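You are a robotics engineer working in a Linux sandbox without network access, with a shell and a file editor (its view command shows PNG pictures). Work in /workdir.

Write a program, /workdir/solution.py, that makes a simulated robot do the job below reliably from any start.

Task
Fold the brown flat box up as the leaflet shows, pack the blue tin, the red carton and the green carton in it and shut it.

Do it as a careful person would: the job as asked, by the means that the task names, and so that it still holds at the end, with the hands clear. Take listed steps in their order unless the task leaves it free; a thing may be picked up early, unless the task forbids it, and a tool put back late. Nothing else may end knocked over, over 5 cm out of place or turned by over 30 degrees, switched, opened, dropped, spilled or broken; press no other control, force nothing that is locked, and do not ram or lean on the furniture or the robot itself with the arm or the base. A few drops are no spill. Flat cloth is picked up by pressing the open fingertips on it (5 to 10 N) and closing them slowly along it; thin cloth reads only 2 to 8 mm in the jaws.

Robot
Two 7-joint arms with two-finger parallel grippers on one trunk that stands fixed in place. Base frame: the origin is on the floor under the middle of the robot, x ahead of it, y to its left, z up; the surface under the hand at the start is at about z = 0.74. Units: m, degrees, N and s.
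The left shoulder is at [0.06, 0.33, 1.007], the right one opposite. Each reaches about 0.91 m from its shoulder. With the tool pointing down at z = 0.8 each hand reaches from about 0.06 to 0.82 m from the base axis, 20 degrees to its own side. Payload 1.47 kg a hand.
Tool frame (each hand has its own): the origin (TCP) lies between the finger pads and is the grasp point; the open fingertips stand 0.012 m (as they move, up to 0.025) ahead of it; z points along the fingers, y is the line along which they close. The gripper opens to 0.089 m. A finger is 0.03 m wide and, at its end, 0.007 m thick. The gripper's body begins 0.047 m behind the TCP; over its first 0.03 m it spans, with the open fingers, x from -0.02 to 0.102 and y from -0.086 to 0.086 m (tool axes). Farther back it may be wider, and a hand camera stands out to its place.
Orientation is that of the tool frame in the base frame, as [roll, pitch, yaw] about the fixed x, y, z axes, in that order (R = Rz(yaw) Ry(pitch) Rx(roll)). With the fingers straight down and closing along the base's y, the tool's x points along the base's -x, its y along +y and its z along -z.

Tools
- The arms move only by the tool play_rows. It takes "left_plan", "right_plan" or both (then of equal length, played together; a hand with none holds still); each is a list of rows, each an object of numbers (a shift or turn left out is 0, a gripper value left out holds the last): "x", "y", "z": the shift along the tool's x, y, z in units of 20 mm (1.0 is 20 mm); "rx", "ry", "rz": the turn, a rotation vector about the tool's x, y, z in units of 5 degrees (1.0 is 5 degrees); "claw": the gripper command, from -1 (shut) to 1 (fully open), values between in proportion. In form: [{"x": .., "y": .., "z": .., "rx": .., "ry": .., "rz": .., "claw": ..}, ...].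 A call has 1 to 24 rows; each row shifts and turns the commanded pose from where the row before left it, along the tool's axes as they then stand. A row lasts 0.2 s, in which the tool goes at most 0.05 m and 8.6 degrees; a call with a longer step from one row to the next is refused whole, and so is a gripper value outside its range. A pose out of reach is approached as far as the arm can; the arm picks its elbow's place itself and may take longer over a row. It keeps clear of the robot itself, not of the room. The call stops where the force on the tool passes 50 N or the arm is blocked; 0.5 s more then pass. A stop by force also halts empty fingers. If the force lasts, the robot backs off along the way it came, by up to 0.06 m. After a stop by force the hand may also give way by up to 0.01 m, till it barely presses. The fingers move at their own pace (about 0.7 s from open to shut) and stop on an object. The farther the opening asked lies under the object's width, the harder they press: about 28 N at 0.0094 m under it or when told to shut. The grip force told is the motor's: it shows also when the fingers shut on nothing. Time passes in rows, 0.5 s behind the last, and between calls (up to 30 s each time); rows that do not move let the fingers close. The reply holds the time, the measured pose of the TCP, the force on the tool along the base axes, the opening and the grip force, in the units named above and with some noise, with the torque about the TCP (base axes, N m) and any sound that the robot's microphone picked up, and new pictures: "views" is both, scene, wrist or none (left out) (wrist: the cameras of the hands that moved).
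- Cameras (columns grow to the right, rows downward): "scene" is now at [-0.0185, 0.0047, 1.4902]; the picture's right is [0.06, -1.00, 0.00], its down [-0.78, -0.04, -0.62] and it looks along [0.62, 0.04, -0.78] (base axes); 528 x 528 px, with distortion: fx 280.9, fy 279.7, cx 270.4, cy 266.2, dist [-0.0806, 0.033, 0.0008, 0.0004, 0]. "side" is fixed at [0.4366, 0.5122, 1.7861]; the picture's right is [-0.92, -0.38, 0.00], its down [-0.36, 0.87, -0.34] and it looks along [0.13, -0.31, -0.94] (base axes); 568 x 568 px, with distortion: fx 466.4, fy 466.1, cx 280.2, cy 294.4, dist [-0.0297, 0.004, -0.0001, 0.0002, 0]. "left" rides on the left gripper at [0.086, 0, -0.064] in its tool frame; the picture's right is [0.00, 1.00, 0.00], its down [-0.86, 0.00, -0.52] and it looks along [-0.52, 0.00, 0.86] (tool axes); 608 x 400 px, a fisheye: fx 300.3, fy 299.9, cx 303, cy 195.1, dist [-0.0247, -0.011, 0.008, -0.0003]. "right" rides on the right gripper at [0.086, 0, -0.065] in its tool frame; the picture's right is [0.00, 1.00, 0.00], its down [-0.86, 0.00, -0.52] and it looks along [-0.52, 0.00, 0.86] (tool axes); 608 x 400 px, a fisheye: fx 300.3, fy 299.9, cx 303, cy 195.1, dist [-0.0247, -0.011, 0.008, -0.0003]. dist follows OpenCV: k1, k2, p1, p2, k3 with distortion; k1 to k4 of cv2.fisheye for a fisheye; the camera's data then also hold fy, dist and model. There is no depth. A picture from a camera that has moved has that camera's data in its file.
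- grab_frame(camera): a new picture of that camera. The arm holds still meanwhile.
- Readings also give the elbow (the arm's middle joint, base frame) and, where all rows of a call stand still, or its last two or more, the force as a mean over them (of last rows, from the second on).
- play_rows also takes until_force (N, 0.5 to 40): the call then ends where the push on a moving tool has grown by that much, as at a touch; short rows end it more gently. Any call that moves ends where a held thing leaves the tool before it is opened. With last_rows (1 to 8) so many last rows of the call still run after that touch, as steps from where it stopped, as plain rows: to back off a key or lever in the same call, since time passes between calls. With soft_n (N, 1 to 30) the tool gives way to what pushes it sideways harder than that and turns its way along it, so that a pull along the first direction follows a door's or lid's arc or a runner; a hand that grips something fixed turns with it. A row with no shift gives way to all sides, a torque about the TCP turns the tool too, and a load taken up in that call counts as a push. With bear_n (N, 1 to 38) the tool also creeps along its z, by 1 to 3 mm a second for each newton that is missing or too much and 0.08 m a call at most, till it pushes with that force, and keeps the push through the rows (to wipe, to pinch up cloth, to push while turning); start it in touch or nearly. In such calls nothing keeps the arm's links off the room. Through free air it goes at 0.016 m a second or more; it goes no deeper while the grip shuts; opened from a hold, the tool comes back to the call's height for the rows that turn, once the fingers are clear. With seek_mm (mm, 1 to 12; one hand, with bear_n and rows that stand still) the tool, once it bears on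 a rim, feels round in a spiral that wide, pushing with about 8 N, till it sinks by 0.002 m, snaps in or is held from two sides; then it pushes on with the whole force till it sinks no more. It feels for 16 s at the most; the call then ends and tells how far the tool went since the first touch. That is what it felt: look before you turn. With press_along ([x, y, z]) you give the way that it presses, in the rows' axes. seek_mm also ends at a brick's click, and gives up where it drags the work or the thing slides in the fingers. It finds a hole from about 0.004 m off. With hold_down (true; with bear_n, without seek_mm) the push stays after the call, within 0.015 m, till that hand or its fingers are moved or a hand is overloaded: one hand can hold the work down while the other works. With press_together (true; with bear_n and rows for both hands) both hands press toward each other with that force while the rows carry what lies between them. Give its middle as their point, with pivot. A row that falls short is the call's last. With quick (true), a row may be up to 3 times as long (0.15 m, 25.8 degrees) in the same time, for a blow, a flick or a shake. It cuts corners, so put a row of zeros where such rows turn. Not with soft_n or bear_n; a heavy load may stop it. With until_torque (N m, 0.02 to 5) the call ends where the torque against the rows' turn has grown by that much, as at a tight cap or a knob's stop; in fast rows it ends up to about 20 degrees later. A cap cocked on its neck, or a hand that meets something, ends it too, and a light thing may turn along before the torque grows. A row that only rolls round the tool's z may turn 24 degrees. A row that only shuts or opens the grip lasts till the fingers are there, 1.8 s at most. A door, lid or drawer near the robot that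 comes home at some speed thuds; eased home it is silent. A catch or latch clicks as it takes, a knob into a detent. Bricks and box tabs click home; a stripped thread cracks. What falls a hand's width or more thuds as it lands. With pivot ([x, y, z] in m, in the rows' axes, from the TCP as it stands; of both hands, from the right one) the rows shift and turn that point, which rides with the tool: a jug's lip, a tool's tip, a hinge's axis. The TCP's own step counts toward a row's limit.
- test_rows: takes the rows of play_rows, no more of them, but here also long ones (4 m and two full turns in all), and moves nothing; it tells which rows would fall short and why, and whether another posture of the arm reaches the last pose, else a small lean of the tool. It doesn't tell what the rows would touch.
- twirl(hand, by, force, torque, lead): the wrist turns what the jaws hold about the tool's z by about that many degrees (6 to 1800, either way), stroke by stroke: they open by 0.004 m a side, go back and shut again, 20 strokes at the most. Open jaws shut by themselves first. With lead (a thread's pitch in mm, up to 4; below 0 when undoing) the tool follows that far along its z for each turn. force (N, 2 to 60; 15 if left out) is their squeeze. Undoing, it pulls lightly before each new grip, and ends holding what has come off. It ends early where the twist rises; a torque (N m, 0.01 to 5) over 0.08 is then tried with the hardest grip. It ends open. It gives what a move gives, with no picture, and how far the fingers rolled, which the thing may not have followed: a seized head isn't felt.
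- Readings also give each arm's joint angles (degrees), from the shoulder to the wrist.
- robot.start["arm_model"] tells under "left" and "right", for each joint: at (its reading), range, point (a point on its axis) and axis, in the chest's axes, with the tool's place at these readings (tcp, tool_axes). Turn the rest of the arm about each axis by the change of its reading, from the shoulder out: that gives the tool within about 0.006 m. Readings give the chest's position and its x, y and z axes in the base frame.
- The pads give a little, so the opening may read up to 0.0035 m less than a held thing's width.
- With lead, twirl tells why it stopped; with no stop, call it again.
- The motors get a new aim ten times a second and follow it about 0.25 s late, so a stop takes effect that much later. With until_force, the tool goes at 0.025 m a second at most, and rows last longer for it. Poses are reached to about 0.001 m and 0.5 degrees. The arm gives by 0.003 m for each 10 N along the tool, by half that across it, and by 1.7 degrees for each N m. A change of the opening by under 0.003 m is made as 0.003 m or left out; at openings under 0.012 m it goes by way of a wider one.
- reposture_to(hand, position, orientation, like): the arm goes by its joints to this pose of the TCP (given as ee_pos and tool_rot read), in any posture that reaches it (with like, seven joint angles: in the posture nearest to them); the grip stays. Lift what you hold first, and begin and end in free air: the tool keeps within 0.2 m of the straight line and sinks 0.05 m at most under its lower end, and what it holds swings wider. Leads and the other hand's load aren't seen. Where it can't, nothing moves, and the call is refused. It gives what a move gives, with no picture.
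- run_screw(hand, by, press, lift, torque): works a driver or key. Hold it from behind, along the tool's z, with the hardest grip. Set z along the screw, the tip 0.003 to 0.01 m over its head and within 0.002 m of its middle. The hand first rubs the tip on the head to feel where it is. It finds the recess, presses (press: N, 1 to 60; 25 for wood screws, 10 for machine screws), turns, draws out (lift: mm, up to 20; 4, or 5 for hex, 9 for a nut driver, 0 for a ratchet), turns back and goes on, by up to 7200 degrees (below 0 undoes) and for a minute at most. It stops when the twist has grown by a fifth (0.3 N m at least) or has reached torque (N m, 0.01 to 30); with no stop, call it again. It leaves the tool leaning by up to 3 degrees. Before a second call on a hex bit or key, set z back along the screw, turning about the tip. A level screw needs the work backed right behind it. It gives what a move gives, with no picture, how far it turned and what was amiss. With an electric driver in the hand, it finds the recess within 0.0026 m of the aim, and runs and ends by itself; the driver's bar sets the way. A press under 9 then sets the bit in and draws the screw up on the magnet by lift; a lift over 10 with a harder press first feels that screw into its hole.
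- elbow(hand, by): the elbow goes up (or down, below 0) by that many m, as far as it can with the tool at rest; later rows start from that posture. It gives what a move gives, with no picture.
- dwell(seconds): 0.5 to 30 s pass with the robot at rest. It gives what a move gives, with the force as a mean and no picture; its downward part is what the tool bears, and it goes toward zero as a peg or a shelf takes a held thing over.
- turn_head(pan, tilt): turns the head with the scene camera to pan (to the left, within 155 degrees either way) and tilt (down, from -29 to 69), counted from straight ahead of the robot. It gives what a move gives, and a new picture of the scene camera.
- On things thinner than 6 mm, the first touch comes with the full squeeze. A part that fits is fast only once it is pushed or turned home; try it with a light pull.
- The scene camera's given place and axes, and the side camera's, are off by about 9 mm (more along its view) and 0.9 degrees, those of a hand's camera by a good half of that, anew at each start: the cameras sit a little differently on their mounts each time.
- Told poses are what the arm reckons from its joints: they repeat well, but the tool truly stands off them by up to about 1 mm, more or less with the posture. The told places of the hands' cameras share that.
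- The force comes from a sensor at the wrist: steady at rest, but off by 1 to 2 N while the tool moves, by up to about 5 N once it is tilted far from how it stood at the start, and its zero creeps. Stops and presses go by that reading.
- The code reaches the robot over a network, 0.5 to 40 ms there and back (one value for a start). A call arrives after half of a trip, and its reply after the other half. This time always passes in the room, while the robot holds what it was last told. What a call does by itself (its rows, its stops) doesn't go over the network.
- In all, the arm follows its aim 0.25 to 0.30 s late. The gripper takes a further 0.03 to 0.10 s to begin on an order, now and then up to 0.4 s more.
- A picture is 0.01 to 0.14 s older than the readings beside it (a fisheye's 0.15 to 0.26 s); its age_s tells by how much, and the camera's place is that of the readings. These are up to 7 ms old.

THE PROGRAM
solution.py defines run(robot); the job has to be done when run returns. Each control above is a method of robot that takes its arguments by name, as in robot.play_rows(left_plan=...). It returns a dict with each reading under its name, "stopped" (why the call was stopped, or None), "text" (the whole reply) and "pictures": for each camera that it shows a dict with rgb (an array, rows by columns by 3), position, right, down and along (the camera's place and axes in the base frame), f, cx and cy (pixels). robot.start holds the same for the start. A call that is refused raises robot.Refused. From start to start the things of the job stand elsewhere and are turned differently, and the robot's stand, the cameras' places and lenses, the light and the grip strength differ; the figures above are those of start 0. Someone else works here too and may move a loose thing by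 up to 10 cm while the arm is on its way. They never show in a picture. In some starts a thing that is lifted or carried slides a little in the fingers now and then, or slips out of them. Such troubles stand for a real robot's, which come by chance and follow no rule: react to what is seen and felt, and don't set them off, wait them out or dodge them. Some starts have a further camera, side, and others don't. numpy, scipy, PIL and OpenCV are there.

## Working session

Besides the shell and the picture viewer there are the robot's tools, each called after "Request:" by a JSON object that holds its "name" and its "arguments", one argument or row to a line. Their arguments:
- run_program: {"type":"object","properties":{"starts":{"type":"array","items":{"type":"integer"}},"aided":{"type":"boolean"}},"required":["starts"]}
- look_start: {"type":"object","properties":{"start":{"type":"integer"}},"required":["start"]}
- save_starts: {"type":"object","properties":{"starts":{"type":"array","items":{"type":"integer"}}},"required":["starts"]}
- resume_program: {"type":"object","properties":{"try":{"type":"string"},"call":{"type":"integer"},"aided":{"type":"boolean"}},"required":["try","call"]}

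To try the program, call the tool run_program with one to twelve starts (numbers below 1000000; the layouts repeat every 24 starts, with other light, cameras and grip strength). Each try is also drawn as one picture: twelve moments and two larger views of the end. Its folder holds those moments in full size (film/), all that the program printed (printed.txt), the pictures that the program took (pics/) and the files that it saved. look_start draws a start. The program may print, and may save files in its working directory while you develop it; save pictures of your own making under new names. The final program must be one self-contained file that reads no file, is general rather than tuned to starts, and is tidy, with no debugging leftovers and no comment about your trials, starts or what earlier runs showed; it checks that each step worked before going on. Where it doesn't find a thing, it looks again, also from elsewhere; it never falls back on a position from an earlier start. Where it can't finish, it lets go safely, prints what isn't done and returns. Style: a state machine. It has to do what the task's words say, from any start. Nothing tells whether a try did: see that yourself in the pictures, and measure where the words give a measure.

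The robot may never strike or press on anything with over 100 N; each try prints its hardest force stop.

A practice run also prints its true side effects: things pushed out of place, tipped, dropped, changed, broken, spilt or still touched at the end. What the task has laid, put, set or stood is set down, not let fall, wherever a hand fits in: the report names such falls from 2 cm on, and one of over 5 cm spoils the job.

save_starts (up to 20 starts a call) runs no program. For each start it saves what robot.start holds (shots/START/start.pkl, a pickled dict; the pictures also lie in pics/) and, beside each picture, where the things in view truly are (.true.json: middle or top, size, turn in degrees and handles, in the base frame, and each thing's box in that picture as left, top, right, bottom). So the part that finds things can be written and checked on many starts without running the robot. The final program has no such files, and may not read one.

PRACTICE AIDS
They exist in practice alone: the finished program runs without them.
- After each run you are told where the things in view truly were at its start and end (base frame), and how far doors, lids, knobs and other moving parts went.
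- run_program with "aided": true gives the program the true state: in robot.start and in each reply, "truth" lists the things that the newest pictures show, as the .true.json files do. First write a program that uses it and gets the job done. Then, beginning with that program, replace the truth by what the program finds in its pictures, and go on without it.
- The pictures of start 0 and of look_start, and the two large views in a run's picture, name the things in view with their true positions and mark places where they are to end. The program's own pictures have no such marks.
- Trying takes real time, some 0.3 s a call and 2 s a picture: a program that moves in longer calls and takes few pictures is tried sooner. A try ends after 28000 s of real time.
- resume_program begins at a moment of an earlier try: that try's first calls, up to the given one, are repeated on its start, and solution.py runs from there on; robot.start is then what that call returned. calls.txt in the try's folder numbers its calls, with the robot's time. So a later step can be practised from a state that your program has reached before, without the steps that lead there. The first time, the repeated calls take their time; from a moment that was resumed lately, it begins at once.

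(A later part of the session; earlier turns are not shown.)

```bash
cd /workdir && sed -n 1,270p src/f_job.py
```

```text
# ----------------------------------------------------------------- the job

PLACE = {"x": 6, "y": 6, "yaw": 2}                # how far a box may be from where it was left
PINNED = {"x": 1, "y": 1, "yaw": 0.5}             # and one that has been held down meanwhile
SIDES = {"near side": 4, "far side": 4}
LID = {"back wall": 4, "lid": 4}
CARRYING = 97         # the height of the TCP at which goods clear the walls

# How the floor is held down: the fingertip's spot, the hand's attitude, its force and its drag.
FROM_AFAR = (25, -20), pointing(-50, 34, 40), 30, -6 * X
FROM_THE_FRONT = (-25, -25), pointing(-85, 20, 230), 30, 6 * X
FROM_BEHIND = (0, 52), pointing(-20, 33, 90), 26, -2 * Y
IN_THE_TRAY = (0, 0), pointing(-85, 18, 250), 30, 2 * Y


class Job:
    """The steps of the job. Each can be begun again once both hands have been taken clear."""

    def __init__(self, robot):
        self.body = Body(robot)
        self.left, self.right = self.body.hands
        self.sight = Sight()
        self.box = self.room = None
        self.attempt = 0
        self.source = None            # where the right hand took what it carries

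    # .... moving and looking in the box's frame

    def at(self, point, attitude, spot=(0, 0, TIP)):
        return standing(self.box) @ place(point, attitude, spot)

    def top(self):
        return folded(self.box, RIM_PANEL, RIM)[:, 2].max() - TABLE

    def go(self, hand, pose, opening=None):
        """Takes a hand over the top of the box to a pose."""
        hand.travel(pose, self.top() + 55, opening)

    def spared(self, hand, camera, point):
        """The camera's heading nearest to this one that doesn't wind the wrist up to its stop."""
        wrist = hand.split(self.at(point, pointing(camera)))[2]
        return camera + np.clip(wrist, -162, 162) - wrist

    def look(self, hand, point, camera, doubts=PLACE, opening=None):
        """Measures the box with a hand's camera. Gives how far it is from where it was thought."""
        self.go(hand, self.at(point, pointing(self.spared(hand, camera, point))), opening)
        views = self.body.views(hand.side)
        box = self.sight.locate(views, self.box, doubts)
        hits, share = self.sight.support(views, box)
        check(hits > 25 and share > 0.27, "the box is not seen where it was")
        moved = np.hypot(box["x"] - self.box["x"], box["y"] - self.box["y"])
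        self.box = box
        return moved

    def need(self, name, least, most=120):
        check(least <= self.box[name] <= most, f"the {name} stands at {self.box[name]:.0f} degrees")

    def hold(self, hand, spot, attitude, force, drag):
        """Pins the box to the table with a fingertip on its floor."""
        if not hand.pressing:
            self.go(hand, self.at((*spot, CARD + 12), attitude), opening=0)
            check(hand.feel(self.at((*spot, CARD - 7), attitude), 3), "no floor under the finger")
            hand.press(force, standing(self.box)[:3, :3] @ drag)

    def across(self, outward, hinge, along, attitude):
        """A finger's poses before a panel, by its reach beyond the hinge and its height."""
        def at(reach, z, aside=0):
            point = level(outward) * (hinge + reach) + level(outward + 90) * (along + aside) + z * Z
            return self.at(point, attitude, foremost(attitude, -level(outward)))
        return at

    def pry(self, hand, at, length, force, angle):
        """Lifts a panel off the table by the friction of a fingertip pressed on its edge."""
        self.go(hand, at(length + 8, 12), opening=0)
        away = (at(1, 0) - at(0, 0))[:3, 3]
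        free, reach, low = hand.force, length + 8, -2
        hand.move([at(reach, 4), at(reach, low)], step=2)
        for push in range(6):
            missing, bearing = force - (hand.force - free) @ away, hand.force[2] - free[2]
            if missing < 1.5:
                break
            reach -= min(0.65 * missing, 6) + 5 * (push == 0)
            low += min(0.4 * (bearing - 2), 3) if bearing > 0.7 else -0.5 - hand.height
            hand.move([at(reach, low)], step=2)
        check(missing < 0.3 * force, "the panel's edge is not felt")
        off = (hand.pose - at(length - 0.4, 0))[:3] @ (0, 0, TIP, 1) @ away
        hand.move([at(reach * cos(a), low + (length + 3 * reach) / 4 * sin(a))
                   for a in np.linspace(0, angle, 21)[1:]])
        hand.move([at(length + 8, hand.height)], step=max(8, length / 8))
        self.box["x"], self.box["y"], _ = standing(self.box)[:3, 3] + off * away

    def push_up(self, hand, at, length):
        """Pushes a panel whose edge is off the table upright."""
        outside = length + max(8, length / 10)
        hand.travel(at(outside, 16), 0, opening=0)
        hand.move([at(outside, 4)], step=4)
        hand.move([at((length - 2) * cos(a) + 1.5 * sin(a), max(0.85 * length * sin(a) - 5, 4))
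                   for a in range(5, 91, 5)], step=25)

    # .... the steps

    def stand_back(self):
        """Both arms to a known posture, clear of the head camera's view."""
        spots = {hand: np.array([330, 345 * hand.outward, TABLE + 380]) for hand in self.body.hands}
        with suppress(Trouble):
            self.body.together({hand: shift(spot) @ pointing(60 * hand.outward)
                                for hand, spot in spots.items()}, OPEN)
        for hand, spot in spots.items():
            self.body.call("reposture_to", hand=hand.side, position=(spot / 1000).tolist(),
                           orientation=[180, 0, 60 * hand.outward], like=[0, -45, 0, 130, 0, 90, 60])
            hand.aim = hand.pose

    def survey(self):
        """Pictures of the box from four sides."""
        over = shift(np.clip(self.box["x"], 400, 540), np.clip(self.box["y"], 100, 220),
                     TABLE + max(0, self.top() - 130))
        views = []
        for poses in ((((0, 170, 200), 60), ((-20, -130, 200), -60)),
                      (((60, 110, 180), -30), ((-150, -120, 180), 160))):
            self.body.together({hand: over @ place(point, pointing(camera))
                                for hand, (point, camera) in zip(self.body.hands, poses)})
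            views += self.body.views("left", "right")
        return views

    def find_blank(self):
        self.stand_back()
        self.body.call("turn_head", pan=(10, -10, 30)[self.attempt % 3], tilt=58)
        views = self.body.views("scene")
        self.sight = Sight()
        flat = dict(dict.fromkeys(PANELS, 0.0), x=500, y=150, yaw=0)
        self.box = self.sight.search(views[0], flat, range(-180, 180, 3), 650)
        views += self.survey()
        self.box = self.sight.calibrate(views, self.box)
        check(min(self.sight.support([view], self.box)[1] for view in views) > 0.4,
              "the flat box is not found")
        self.room = Room(self.sight, views[0], self.box,
                         {hand.side: hand.shoulder for hand in self.body.hands})

    def fold_side(self, s):
        holder, hand = self.body.hands[::-s]
        name = f"{SIDE[s]} side"
        along, aside = (20, 15) if s == NEAR else (-25, 80)
        self.hold(holder, *(FROM_AFAR if s == NEAR else FROM_THE_FRONT))
        moved = self.look(hand, (s * 160, -30, 65), 180, {**PLACE, name: 1})
        check(moved < 12, "the box has been moved")
        camera = self.spared(hand, self.spared(hand, 180, (s * 150, s * along, 0)),
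                             (s * 85, s * (along + aside), 0))
        at = self.across(90 - 90 * s, HINGE_X, along, pointing(camera))

        def over(a):
            return at(38 * cos(a) + 1.5 * sin(a), 1.5 + 38 * sin(a) - 1.5 * cos(a), aside)

        if self.box[name] < 18:
            self.pry(hand, at, WALL, 16, 55)
        self.push_up(hand, at, WALL)
        hand.move([at(1.5, 36, aside)] + [over(a) for a in (100, 110, 120, 130, 139)], step=15)
        self.body.wait(6)
        pushing = hand.force
        hand.move([over(a) for a in (120, 105, 90)] + [at(24, 38, aside)])
        check(np.linalg.norm(pushing - hand.force) > 1.5, f"the {name} was not felt")
        self.box[name] = 78

    def slide(self, needs):
        """Takes the box by its near side and slides it to where there is the room that it needs."""
        hand, site = self.right, self.room.site(self.box, needs)
        leftmost = max(self.box, site, key=lambda box: box["y"])
        self.go(self.left, standing(leftmost) @ place((60, 220, 130), pointing(30)))
        leaning = shift(-20 * cos(self.box["near side"]), 0, 0)
        grip = place((-HINGE_X, -15, 20), pointing(90))
        self.go(hand, standing(self.box) @ leaning @ grip, opening=45)
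        hand.grip(0)
        check(1 < hand.opening < 6, "the near side is not between the fingers")
        self.box["x"], self.box["y"], _ = (standing(self.box) @ leaning)[:3, 3]
        hand.move([standing({name: self.box[name] + part * (site[name] - self.box[name])
                             for name in site}) @ grip for part in (0.25, 0.5, 0.75, 1)], 15, 4)
        self.box.update(site)
        hand.grip(40)

    def fold_ear(self, s, e):
        name = f"{SIDE[s]} {END[e]} ear"
        if e == BACK:
            hand, most = self.left, 160
            camera, lean = (90, 15) if s == FAR else (0, 38)
            self.hold(self.right, *FROM_THE_FRONT)
        else:
            hand, most, camera, lean = self.right, 145, -90, 15
            if not self.left.pressing:
                self.look(hand, (0, -150, 130), camera, PLACE | SIDES)
                self.hold(self.left, *FROM_BEHIND)
        attitude = turn(Y, 5 * s) @ pointing(self.spared(hand, camera, (s * 104, e * 150, 0)), lean, 90 * e)

        def at(a, back=0):
            along, normal = np.array([[-s * sin(a), e * cos(a), 0], [s * cos(a), e * sin(a), 0]])
            point = (s * 104, e * EAR_Y, 20) + 38 * along + (1.5 + back) * normal
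            return self.at(point, attitude, foremost(attitude, -normal) * np.array([1, 1.7, 1]) - 5 * Z)

        self.go(hand, at(0, 18), opening=0)
        free = hand.force
        hand.move([at(0), at(20)], step=15)
        check(np.linalg.norm(hand.force - free) > 0.7, f"the {name} is not felt")
        hand.move([at(a) for a in (*range(30, most - 9, 15), most - 7, most)])
        self.body.wait(5)
        hand.move([at(a) for a in (135, 120, 105, 90, 70)])
        self.box.update({name: 0.57 * most, f"{SIDE[s]} side": 74})

    def raise_front(self):
        hand = self.right
        self.hold(self.left, *FROM_BEHIND)
        at = self.across(-90, HINGE_Y, 0, pointing(self.spared(hand, -90, (0, INNER_END, 0))))
        if self.box["front wall"] < 8:
            self.pry(hand, at, 102, 11, 42)
        self.push_up(hand, at, 102)
        hand.move([at(40, 82), at(95, 90)], step=15)
        self.box["front wall"] = 40
        self.look(hand, (0, -170, 150), -45, {**PINNED, **SIDES, "front wall": 15}, 50)
        self.need("front wall", 25, 60)

    def bend_inner_wall(self):
        """Breaks the crease of the inner wall, which the rolling alone wouldn't bend."""
        hand, rest = self.right, self.box["front wall"]
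        self.hold(self.left, *FROM_BEHIND)

        def at(front, bend, back=0):
            inner = min(0.87 * bend, 100)
            folds = {"front wall": front, "wall top": bend - inner, "inner wall": inner}
            return (standing(self.box) @ folding("inner wall", folds)
                    @ place((-30, -156 - back, CARD / 2), aligned(X, Y)))

        begun = self.box["inner wall"] + self.box["wall top"]
        if begun < 50:
            self.go(hand, at(rest, begun, 40), opening=50)
            hand.move([at(rest, begun)], step=15)
            hand.grip(0)
            check(1 < hand.opening < 6, "the inner wall is not between the fingers")
            hand.move([at(rest * (1 - bend / 118), bend) for bend in np.linspace(begun, 120, 13)[1:]])
            self.body.wait(5)
            hand.move([at(0.8 * (120 - bend), bend) for bend in range(112, 63, -8)])
            hand.grip(30)
            hand.move([at(44, 64, 45)], step=15)
            self.box.update({"front wall": 38, "inner wall": 66})

    def roll_over(self):
        """Takes the front wall and its inner wall between the fingers and closes them up."""
        hand = self.right
        self.hold(self.left, *FROM_BEHIND)

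        def jaws(outer, inner):
            span = np.subtract(inner, outer)
            opening = np.linalg.norm(span)
            spot = (0, opening / 2, tip_ahead(opening))
            return self.at((55, *outer), pointing(0, heading(span), -90), spot), opening

        def ease(goal, opening=None):
            coax(hand.move, [goal], step=5, spin=5, openings=[opening])

        self.go(hand, jaws((-148, 33), (-104, 109))[0], opening=88)
        hand.move([jaws((-125, 20), (-81, 96))[0]], step=10)
        hand.move([jaws((-82, 27), (-38, 103))[0]], step=6)
        path, openings = zip(*[jaws((-82, 27), inner)
                               for inner in np.linspace((-38, 103), (-49, 78), 8)[1:]])
        with suppress(LostHold):
            hand.move(path, step=2, spin=3, openings=openings)
        for tips in (((-82, 22), (-50, 58)), ((-82, 20), (-54, 40)),
                     ((-82.5, 20), (-60, 28)), ((-83, 19), (-67, 20))):
            goal, opening = jaws(*tips)
            ease(shift(0, 0, -4) @ goal)
            ease(hand.aim, opening)
        self.box.update({"front wall": 90, "wall top": 55, "inner wall": 122})
```

```bash
cd /workdir && sed -n 270,530p src/f_job.py
```

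```text
        self.box.update({"front wall": 90, "wall top": 55, "inner wall": 122})
        coax(self.left.release)
        for tips, opening in ((((-83, 17), (-70, 17)), 18), (((-83, 8), (-73, 8)), 13)):
            ease(jaws(*tips)[0])
            ease(hand.aim, 0)
            thickness = hand.opening
            ease(hand.aim, opening)
        check(7 < thickness < 13, "the front wall is not doubled between the fingers")
        self.latch(ease)

    def latch(self, ease):
        """One hand presses the rolled wall down while the other eases its tabs into their slots."""
        ridge = pointing(90, 25, 90)
        clicks = self.body.clicks
        coax(self.go, self.left, self.at((-55, -76, 66), ridge))
        coax(self.left.move, [self.at((-55, -76, 56), ridge)], step=5)
        coax(self.left.press, 28)
        for opening in (14, 12, 16, 14):
            if self.body.clicks < clicks + 2:
                ease(self.right.aim, 0)
                ease(self.right.aim, opening)
        check(self.body.clicks >= clicks + 2, "the tabs have not clicked home")
        ease(self.right.aim, 30)
        self.left.release()
        self.box.update({"wall top": 81, "inner wall": 98, "near side": 89, "far side": 89,
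                         "near front ear": 90, "far front ear": 90})

    def hold_tray(self):
        if not self.right.pressing:
            self.look(self.left, (0, 230, self.top() + 60), 90)
            self.hold(self.right, *IN_THE_TRAY)

    def on_lid(self, back, lid, point, attitude, spot=(0, 0, TIP)):
        """A pose at a point of the flat lid, with the back wall and the lid at some angles."""
        folds = {"back wall": back, "lid": lid}
        return standing(self.box) @ folding("lid", folds) @ place(point, attitude, spot)

    def behind(self, y, z, lean=25):
        """The left hand's pose for pushing on the back wall or the lid from outside."""
        return self.at((0, y, z), pointing(90, lean, 90), (-FINGER, 0, TIP))

    def push_back_wall(self, seconds):
        """Goes in under the raised lid and holds the back wall itself upright for a while."""
        hand, at = self.left, self.behind
        hand.travel(at(270, 45, 38), 150, opening=0)
        free = hand.force
        hand.move([at(150, 32, 38), at(125, 32, 38), at(105, 38, 32), at(84, 44)], step=12)
        self.body.wait(seconds)
        pushing = hand.force
        hand.move([at(100, 42, 30), at(135, 45, 35)], step=15)
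        check(np.linalg.norm(pushing - free) > 2.5, "the back wall is not felt")

    def raise_back(self):
        hand, at = self.left, self.across(90, HINGE_Y, 0, pointing(90))
        self.hold_tray()
        length = (FLAP_END if self.box["flap"] < 45 else FLAP_Y + 2) - HINGE_Y
        if self.box["back wall"] + self.box["lid"] < 3:
            self.pry(hand, at, length, 6, 35)
        if self.box["back wall"] + self.box["lid"] < 40:
            self.push_up(hand, at, length)
            self.body.wait(2)
            hand.move([at(length, 0.85 * length)], step=25)
            self.box["lid"] = 24
        self.push_back_wall(3)
        hand.move([self.behind(260, 110)], step=25)
        self.box["back wall"] = 44
        self.look(hand, (-40, 200, self.top() + 60), 160, {**PINNED, "back wall": 3, "lid": 12}, 60)
        self.need("lid", 3, 60)

    def bend_wing(self, s):
        hand, name = self.left, f"{SIDE[s]} wing"
        rest, lid, begun = self.box["back wall"], self.box["lid"], max(self.box[name], 0)

        def at(a, off=0):
            late = np.clip((a - 70) / 55, 0, 1)
            tilt, wing = 6 + 29 * late, s * X * cos(a) + Z * sin(a)
            point = (s * WING_X, LID_Y + 122 - 8 * late + off, CARD / 2) + (27 + 5 * late) * wing
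            back = np.interp(a, (begun, begun + 60), (rest, max(rest, 72 - lid)))
            return self.on_lid(back, lid, point, aligned(
                s * (wing * cos(tilt) - Y * sin(tilt)), -Y * cos(tilt) - wing * sin(tilt)))

        if begun < 55:
            self.hold_tray()
            self.go(hand, at(begun, 50), opening=60)
            hand.move([at(begun)], step=15)
            hand.grip(0)
            hand.move([at(a) for a in np.r_[np.arange(begun + 7, 71, 7), 75:131:5]])
            check(1 < hand.opening < 6, f"the {name} is not between the fingers")
            self.body.wait(2)
            hand.move([at(a) for a in range(123, 70, -7)])
            hand.grip(30)
            hand.move([at(74, 60)], step=15)
            self.box[name] = 72

    def bend_flap(self):
        """Folds the flap by its free edge. The lid sinks meanwhile, so that the hand stays upright."""
        hand = self.left

        def at(back, lid, a, off=0):
            flap = Y * cos(a) + Z * sin(a)
            point = (55, FLAP_Y, CARD / 2) + (16 + off) * flap
            return self.on_lid(back, lid, point, aligned(X, -flap))

        begun = [self.box[name] for name in ("back wall", "lid", "flap")]
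        bent, rest = (1, 9, 122), (7, 14, 72)
        if self.box["flap"] < 60:
            self.hold_tray()
            self.go(hand, at(*begun, 45), opening=70)
            hand.move([at(*begun)], step=15)
            hand.grip(0)
            hand.move([at(*folds) for folds in np.linspace(begun, bent, 18)[1:]])
            check(1 < hand.opening < 6, "the flap is not between the fingers")
            self.body.wait(5)
            hand.move([at(*folds) for folds in np.linspace(bent, rest, 8)[1:]])
            hand.grip(30)
            hand.move([at(*rest, 60)], step=15)
            self.box.update(zip(("back wall", "lid", "flap"), rest))

    def flatten_wing(self, s):
        """Presses a wing down on the lid, so that it springs back no farther than upright."""
        hand, name, attitude = self.left, f"{SIDE[s]} wing", pointing(90)

        def at(a, raised, radius, out=0):
            folds = {panel: raised * self.box[panel] for panel in ("back wall", "lid")}
            x, z = WING_X + out + radius * cos(a) + 1.5 * sin(a), 1.5 + radius * sin(a) - 1.5 * cos(a)
            point = carry(folding("lid", folds), (s * x, LID_Y + 85, z))
            return self.at(point, attitude, foremost(attitude, -s * X))

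        self.hold_tray()
        self.go(hand, at(70, 1, 20, 20), opening=0)
        free = hand.force
        hand.move([at(90, 1, 22), at(105, 0.7, 26), at(120, 0.3, 29), at(135, 0, 31),
                   at(148, 0, 31, -2), at(160, 0, 31, -3)], step=8)
        self.body.wait(5)
        pushing = hand.force
        hand.move([at(135, 0, 31), at(110, 0, 31), at(90, 0.5, 31), at(78, 0.5, 31, 8)], step=15)
        check(np.linalg.norm(pushing - free) > 1.8, f"the {name} is not felt")
        self.box.update({name: 88, "back wall": 3, "lid": 5})

    def seek(self, name):
        """Finds one of the goods, and leaves the right hand over it. Gives its middle and heading."""
        hand = self.right
        size = GOODS[name][0]
        found = self.room.goods.get(name)
        for _ in range(3):
            if found:
                camera = wrap(2 * (found[1] - 25)) / 2 + 25
                hand.travel(place((*found[0], TABLE + 90), pointing(camera)), 115, size[1] + 16)
                seen = self.sight.find_goods(self.body.views("right")[0], name, found[0], 180)
                if seen and np.linalg.norm(seen[0] - found[0]) < 25:
                    return seen
                found = seen
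            else:
                hand.travel(place((330, -345, TABLE + 300), pointing(-60)), 115)
                for view in self.body.views("scene", "right"):
                    found = found or self.sight.find_goods(view, name, (450, -50), 400)
            self.room.goods[name] = found
        raise Trouble(f"the {name} is not found")

    def set_down(self, pose):
        """Lowers what the right hand carries to a pose, and leaves it there."""
        hand = self.right
        hand.feel(shift(0, 0, -8) @ pose, 2)
        check(hand.pose[2, 3] < pose[2, 3] + 8, "something is in the way")
        hand.grip(hand.opening + 7)
        self.source = None
        hand.move([shift(0, 0, 90) @ pose], step=25)

    def watch_tray(self):
        """The left hand looks where the tray is, from over the lid."""
        self.look(self.left, (30, 225, self.top() + 55), 45, PLACE | LID, OPEN)

    def pack(self, name):
        hand = self.right
        (_, width, height), spot = GOODS[name]
        tips = (0, 0, tip_ahead(width))
        middle, yaw = self.seek(name)
        attitude = pointing(wrap(2 * (yaw - 25)) / 2 + 25)
        hand.move([place((*middle, TABLE + 32), attitude, tips)], step=25)
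        hand.feel(place((*middle, TABLE - 2), attitude, tips), 2)
        check(hand.height < 11, f"the fingers don't go down beside the {name}")
        hand.move([place((*middle, TABLE + hand.height + height - 11), attitude, tips)], step=10)
        hand.grip(width - 7)
        check(abs(hand.opening - width) < 4, f"the {name} is not between the fingers")
        self.source = hand.aim
        self.watch_tray()
        down = self.at((*spot, CARD + height - 11), pointing(0), tips)
        hand.travel(shift(0, 0, 55) @ down, CARRYING)
        check(abs(hand.opening - width) < 4, f"the {name} has slipped out")
        self.set_down(down)
        seen = self.sight.find_goods(self.body.views("right")[0], name, down[:2, 3], 150)
        self.room.goods[name] = seen
        check(seen and np.linalg.norm(seen[0] - down[:2, 3]) < 7
              and abs(wrap(2 * (seen[1] - self.box["yaw"]))) < 12, f"the {name} is out of its place")

    def shut(self):
        left, right = self.body.hands
        at = self.behind

        def stop(y, z, lean):
            return self.at((0, y, z), pointing(-90, lean, -90), (-FINGER, 0, TIP))

        def closing(a):
            return at(HINGE_Y - 85 * sin(a) + 1.5 * cos(a), 49.5 + 85 * cos(a) + 1.5 * sin(a))

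        right.travel(stop(-77, 90, 35), 115, opening=0)
        self.watch_tray()
        right.move([stop(-69, 64, 35)])
        check(right.feel(stop(-69, 48, 35), 3), "no front wall under the finger")
        right.move([shift(0, 0, -4) @ right.aim])
        self.go(left, at(290, 150, 38))
        self.push_back_wall(6)
        left.move([at(135, 60, 35), at(140, 110, 35), at(110, 125, 30), at(83, 130)], step=15)
        left.move([closing(a) for a in range(5, 41, 5)])
        for a in (50, 60, 64):
            check(not left.feel(closing(a), 12, step=5), "the lid's wings don't go in")
        right.move([shift(0, 0, 3) @ right.aim, stop(-69, 58, 8)], step=5, spin=5)
        for a in (70, 75):
            check(not left.feel(closing(a), 12, step=5), "the flap doesn't go in")
        right.move([stop(-109, 83, 8)], step=10)
        left.move([closing(a) for a in (80, 84, 87)], step=4)
        self.body.wait(8)
        left.move([at(0, 70)], step=5)
        self.box.update({"back wall": 88, "lid": 89, "flap": 90})
        right.travel(self.at((-40, -220, 130), pointing(-60)), 115)
        self.look(left, (-60, 40, 150), 160, {**PLACE, "back wall": 3, "lid": 8})
        check(self.box["back wall"] + self.box["lid"] > 170, "the lid stands open")

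    # .... after trouble

    def let_go(self):
        """Puts back what is carried, lets go of the card and draws both hands out."""
        for hand in self.body.hands:
            hand.aim = hand.pose
        with suppress(Trouble):
            if self.source is not None:
                self.right.travel(shift(0, 0, 30) @ self.source, CARRYING)
                self.set_down(self.source)
        for hand in sorted(self.body.hands, key=lambda hand: hand.pressing):
            with suppress(Trouble):
                if 1 < hand.opening < 55 and self.source is None:
                    hand.grip(60)
            with suppress(Trouble):
                hand.move([hand.aim @ shift(0, 0, -np.clip(170 - hand.height, 0, 60))], step=15)
                hand.move([shift(0, 0, max(170 - hand.height, 0)) @ hand.aim], step=25)

    def find_again(self, panels):
        """Looks anew for the box and the folds of some panels, from afar and from close by."""
        self.stand_back()
        self.box = self.sight.search(self.body.views("scene")[0], self.box,
                                     self.box["yaw"] + np.arange(-39, 40, 3), 150)
        views = self.survey()
        self.stand_back()
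        self.box = self.sight.locate(views, self.box, dict(ROUGH, **dict.fromkeys(panels, 40)))
        check(self.sight.support(views, self.box)[1] > 0.3, "the box is not found")
```

```bash
cd /workdir; ./LL 041_start16 4 5 | head -60
```

```text
## /workdir/runs/041_start16
== 4 fold the far back ear call 67 try 0 real 408
68 move/travel t137 L[135.4 94. 79.5] F[-0.2 0.1 0. ] |
69 move/travel t140 L[133.2 113.6 13.8] F[-0.1 0.2 0.2] |
70 move/fold_ear t142 L[102. 126.3 10.2] F[0.8 -0. 0.2] | FS=84 FBE=20
71 move/fold_ear t144 L[76.5 56.2 11.9] F[-0.8 0.6 0. ] | FS=73 FBE=150
72 wait/fold_ear t150 l[76.9 56. 12. ] F[-0.5 0.2 0.3] r[-24.2 -24. 7.2] F[-3.9 0.1 28.7] |
73 move/fold_ear t151 L[77.7 106.3 9.8] F[-0.1 0.2 0.3] | FBE=88
== 5 fold the near back ear call 73 try 0 real 463
74 move/travel t155 L[-139.4 112.6 15.7] F[0.1 -0.2 -0.2] |
75 move/fold_ear t157 L[-107.7 116.8 10.3] F[-1.2 -0.3 0.2] | NBE=19
76 move/fold_ear t160 L[-74.5 48.9 10.8] F[0.9 0.4 -0.2] | NS=72 NBE=159
77 wait/fold_ear t165 l[-74.7 49.1 10.8] F[0.7 0.2 0.5] r[-24. -24. 7.2] F[-3.7 0.1 28.4] |
78 move/fold_ear t167 L[-83.2 98.3 7.5] F[-0. -0.1 0. ] | NBE=93
```

```bash
cd /workdir && ./LL 041_start16 10 12 | head -110
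```

```text
## /workdir/runs/041_start16
== 10 roll the front wall over call 116 try 0 real 730
117 move/travel t252 R[55.3 -125.8 70.8] F[0.2 0.2 -0.5] w87.5 |
118 move/roll_ove t254 R[55.4 -103.3 57.9] F[0. 0.2 -0.5] w87.5 |
119 move/roll_ove t256 R[57. -64.9 65.6] F[-0.1 -5.9 0.5] w88.9 | NS=75 NFE=86 FFE=86 FW=80
120 move/roll_ove t259 R[57. -68.5 53.5] F[1. -4.4 -1.2] w61.6 | NFE=88 FFE=88 FW=85
121 move/coax t260 R[56.1 -65.4 44.3] F[0.2 -0.2 6.2] w61.9 | NFE=91 FFE=90 IW=71
122 move/coax t261 R[56.7 -67.7 43.6] F[-2.3 -5.5 9.7] w52.8 | WT=6 IW=80
123 move/coax t263 R[56.8 -63.6 39.8] F[0.5 -0.9 1.3] w48.3 STOP stopped in row 3 (right hand): the held thing left the tool; | NS=79 FS=79 FW=90 WT=10 IW=85
124 move/coax t264 R[57. -65.6 34.5] F[1.3 2.1 8.2] w49.7 | WT=12 IW=92
125 move/coax t265 R[57. -65.4 32.9] F[0.9 1.8 8.2] w43.0 | NS=80 WT=10 IW=100
126 move/coax t266 R[57.3 -66. 33.9] F[-2.8 0.3 16.4] w36.4 | FS=82 WT=15 IW=102
127 move/coax t267 R[57. -68. 32.6] F[1.1 -0.6 -0.3] w33.3 STOP stopped in row 1 (right hand): the held thing left the tool; | NS=82 WT=17 IW=108
128 move/coax t269 R[57.3 -69.5 31.2] F[-3.1 -4.1 15.3] w29.7 | FS=84 IW=114
129 move/coax t270 R[57.7 -69.9 29.3] F[-2.6 -1.6 17. ] w27.3 | NS=85 WT=25
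130 move/coax t272 R[57.4 -72.5 26.7] F[-2.4 -3. 14.6] w22.7 | FS=86 WT=31 IW=119
131 releas/coax t274 L[-2.3 50.9 30. ] F[0. 0.1 -0.1] r[57.7 -74. 24. ] F[-2.4 -4.6 12.5] w18.9 | NS=87 WT=34 IW=124
132 move/coax t275 R[57.8 -74.2 23.3] F[0.6 -0.9 8.1] w18.5 | WT=36
133 move/coax t276 R[57.6 -76.1 21.9] F[0.4 -3. 6.3] w12.9 | FS=87 WT=48
134 move/coax t278 R[57.7 -74.4 23. ] F[-0.7 1.4 2.1] w18.9 | WT=41 IW=119
135 move/coax t279 R[57.7 -77.6 10.5] F[1.2 -1. 5. ] w19.2 | IW=123 box[ 0. -4.5 0. ]
136 move/coax t281 R[55.3 -76.4 8.4] F[-0.1 0.3 -0.2] w9.1 | WT=58 box[-2.7 1.5 0.3]
137 move/coax t283 R[55.7 -76.1 8.6] F[-0. 1.3 1.7] w14.7 | WT=50 box[-2.6 -0.9 0.3]
138 move/travel t288 L[-55.5 -75.2 66. ] F[0. 0. 0.] r[55.6 -76.6 8.4] F[-0.3 -0.1 2.6] w14.3 | IW=121
139 move/coax t289 L[-55.7 -75.2 57. ] F[-0.1 0.1 0. ] |
140 press/coax t291 L[-55.8 -75.3 51.4] F[-5.4 3.3 24.9] | WT=66 IW=108 tilt1
141 press/coax t292 L[-55.7 -74.9 51.1] F[-2.7 0.9 26. ] | NS=88 WT=71 IW=104
142 press/coax t293 L[-55.7 -74.9 51. ] F[-0.9 1.3 29.1] |
143 move/coax t295 R[55.6 -78.5 7.5] F[0.9 -4. 0.3] w9.5 | IW=110
144 move/coax t297 R[55.3 -78.6 7.6] F[0. 0.1 -0.2] w14.3 ['heard: click, click'] | FS=89 WT=82 IW=97
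145 move/coax t298 R[55.6 -78.5 7.7] F[0. 0.1 -0.2] w30.4 |
146 releas/latch t300 L[-55. -75.9 70.8] F[0. 0.1 -0.3] |
== 11 slide the tray call 146 try 0 real 917
SITE {'x': 452.0, 'y': 190.0, 'yaw': 3.0} brink 288.0
147 move/travel t304 L[59.9 220.1 130.9] F[-0.1 -0.1 -0.2] |
148 move/travel t308 R[-100.6 -15.1 21.4] F[0.2 0.1 0.3] w45.1 |
149 move/grip t309 R[-101.2 -15.7 19.8] F[0.2 0.4 -0.2] w2.8 | box[-0.1 -2.2 0.7]
150 move/slide t310 R[-102.9 -45.5 20.3] F[0.1 0.4 -0.1] w2.8 | box[ -1.9 -32.2 0.5]
151 move/grip t312 R[-101.2 -15.8 21. ] F[0. 0.2 -0.2] w39.9 | box[-0. -2.2 0.4]
== 12 raise the back wall call 151 try 0 real 946
152 move/travel t314 L[0.6 230.2 111.6] F[-0.1 -0.2 -0.1] |
LOOK 5 86/0.72 x 452>452.6(+0.5) y 190>187.8(+0.0) yaw 3>3.5(+0.1)
155 move/travel t321 R[-3.6 -0.9 82. ] F[-0.2 0. -0.1] | box[-0.3 0.1 -0.1]
156 move/travel t322 R[0.7 -0.9 14.8] F[-0. -0.1 -0.1] |
157 feel/hold t324 R[1.2 -0.4 8.2] F[-0.4 -0.2 0.9] TOUCH |
158 press/hold t325 R[1.2 -0.1 7.2] F[-6. -4.6 27.4] |
159 press/hold t326 R[1.2 -0.1 7.3] F[-3.6 -2.7 28.4] |
160 press/hold t328 R[1.2 -0.1 7.3] F[-0.8 -1.8 28.4] |
161 move/travel t330 L[-0.6 345.8 12.3] F[-0.2 -0.2 -0.1] |
162 move/pry t332 L[-0.1 346. 0.1] F[-1.1 -0.2 3.6] |
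163 move/pry t333 L[0. 338.1 0.1] F[-0.1 2.1 3.6] |
164 move/pry t334 L[0. 337.1 0.1] F[-0.6 5.4 1.6] |
165 move/pry t339 L[-0.5 291.4 135.9] F[0. 0.1 -0.2] STOP stopped in row 20 (right hand): the force on the tool passed its limit at 50 N ; |
!! Trouble in 'raise the back wall': stopped in row 20 (right hand): the force on the tool passed its limit at 50 N ; 
LOOK 6 449/0.64 x 454>453.0(+0.8) y 183>187.2(-0.5) yaw 4>3.7(+0.6) BW 0>0.4(+0.4) LID 0>3.4(-0.0)
== 12 raise the back wall call 187 try 1 real 1117
188 move/travel t378 L[-0.7 228.8 122.8] F[-0.3 0. 0.2] w88.9 | box[-0.6 0.7 -0.4]
LOOK 7 100/0.59 x 453>453.3(+0.9) y 187>188.1(+0.2) yaw 4>3.7(+0.4)
191 move/travel t384 R[-0.6 -0.6 13.2] F[0.1 -0.1 -0.2] |
192 feel/hold t385 R[-0.8 -0.9 8.2] F[-0. -0.1 0.8] TOUCH |
193 press/hold t386 R[-0.6 -0.6 7.5] F[-6.2 -7.4 27.7] |
194 press/hold t388 R[-0.6 -0.6 7.6] F[-2.9 -4.3 28.9] |
195 press/hold t389 R[-0.6 -0.7 7.6] F[-1.1 -2.2 28.9] |
196 move/travel t391 L[-0.8 361.8 16.8] F[-0.3 -0.1 0.1] |
197 move/push_up t392 L[-0.6 361.8 4.1] F[-0.3 -0.3 0. ] |
198 move/push_up t396 L[-0.2 97.7 200.4] F[-0.4 -0.1 0.1] |
199 wait/raise_ba t399 l[-0.2 97.8 200.3] F[-0.4 -0.1 -0.1] r[-0.6 -0.6 7.6] F[-1. -1.9 28.7] |
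200 move/raise_ba t402 L[0.2 337.8 204.5] F[-0.4 -0.1 0. ] |
201 move/travel t405 L[0.4 282. 35.6] F[0.3 -0.3 0.2] |
202 move/push_bac t410 L[0.3 98.3 38. ] F[-0.5 0. -0.1] |
203 wait/push_bac t413 l[0.3 98.8 38.4] F[-0.2 0.1 -0.1] r[-0.5 -0.5 7.6] F[-0.8 -1.9 28.7] |
204 move/push_bac t416 L[0.3 147.4 36.3] F[-0.3 -0.4 0. ] |
!! Trouble in 'raise the back wall': the back wall is not felt
LOOK 8 311/0.44 x 444>448.8(+0.5) y 175>179.5(-1.2) yaw 4>3.3(+0.1) BW 0>1.3(+1.3) LID 24>38.3(+33.8)
== 12 raise the back wall call 225 try 2 real 1303
226 move/travel t453 L[-1.1 229.8 197.5] F[-0.3 0. 0.3] w88.9 | box[-0.4 1.2 -0.2]
LOOK 9 87/0.36 x 449>448.5(+0.1) y 179>186.1(+5.5) yaw 3>3.0(-0.1)
229 move/travel t458 R[-1.3 -1.2 12.9] F[0.3 0.1 -0.2] | box[-0.4 -5.5 0.1]
230 feel/hold t460 R[-1.7 -1.9 8.3] F[0.4 0.2 0.5] TOUCH |
231 press/hold t461 R[-1.6 -1.6 7.4] F[-6.3 -7.7 28. ] |
232 press/hold t462 R[-1.6 -1.6 7.5] F[-2. -3.1 27.7] |
233 move/travel t464 L[-0.7 361.7 16.7] F[-0.2 0.2 0.1] |
234 move/push_up t466 L[-0.1 361.2 4.3] F[-0.4 0.2 0.2] |
235 move/push_up t471 L[-0.1 97.8 200. ] F[-0.2 0. -0.1] |
236 wait/raise_ba t473 l[-0.1 97.8 200. ] F[-0.3 0. 0. ] r[-1.5 -1.5 7.5] F[-2.6 -3.6 29.2] |
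237 move/raise_ba t477 L[0.3 337.2 205.6] F[-0.5 -0.1 0. ] |
238 move/travel t479 L[-0.1 281.5 35.4] F[-0.6 -0.4 0.1] |
239 move/push_bac t483 L[0.6 97.4 39. ] F[-0.5 -0.1 0.6] |
240 wait/push_bac t487 l[0.6 97.4 38.1] F[-0.1 0. 0. ] r[-1.3 -1.3 7.5] F[-2.3 -3.2 29. ] |
241 move/push_bac t488 L[0.3 147.4 37.1] F[0.2 -0. 0.3] |
!! Trouble in 'raise the back wall': the back wall is not felt
END {'NS': 89, 'FS': 89, 'NFE': 90, 'FFE': 90, 'NBE': 93, 'FBE': 87, 'FW': 90, 'WT': 82, 'IW': 97, 'BW': 0, 'LID': 4, 'NW': 1, 'FWG': 0, 'FL': 1} real 1401
```

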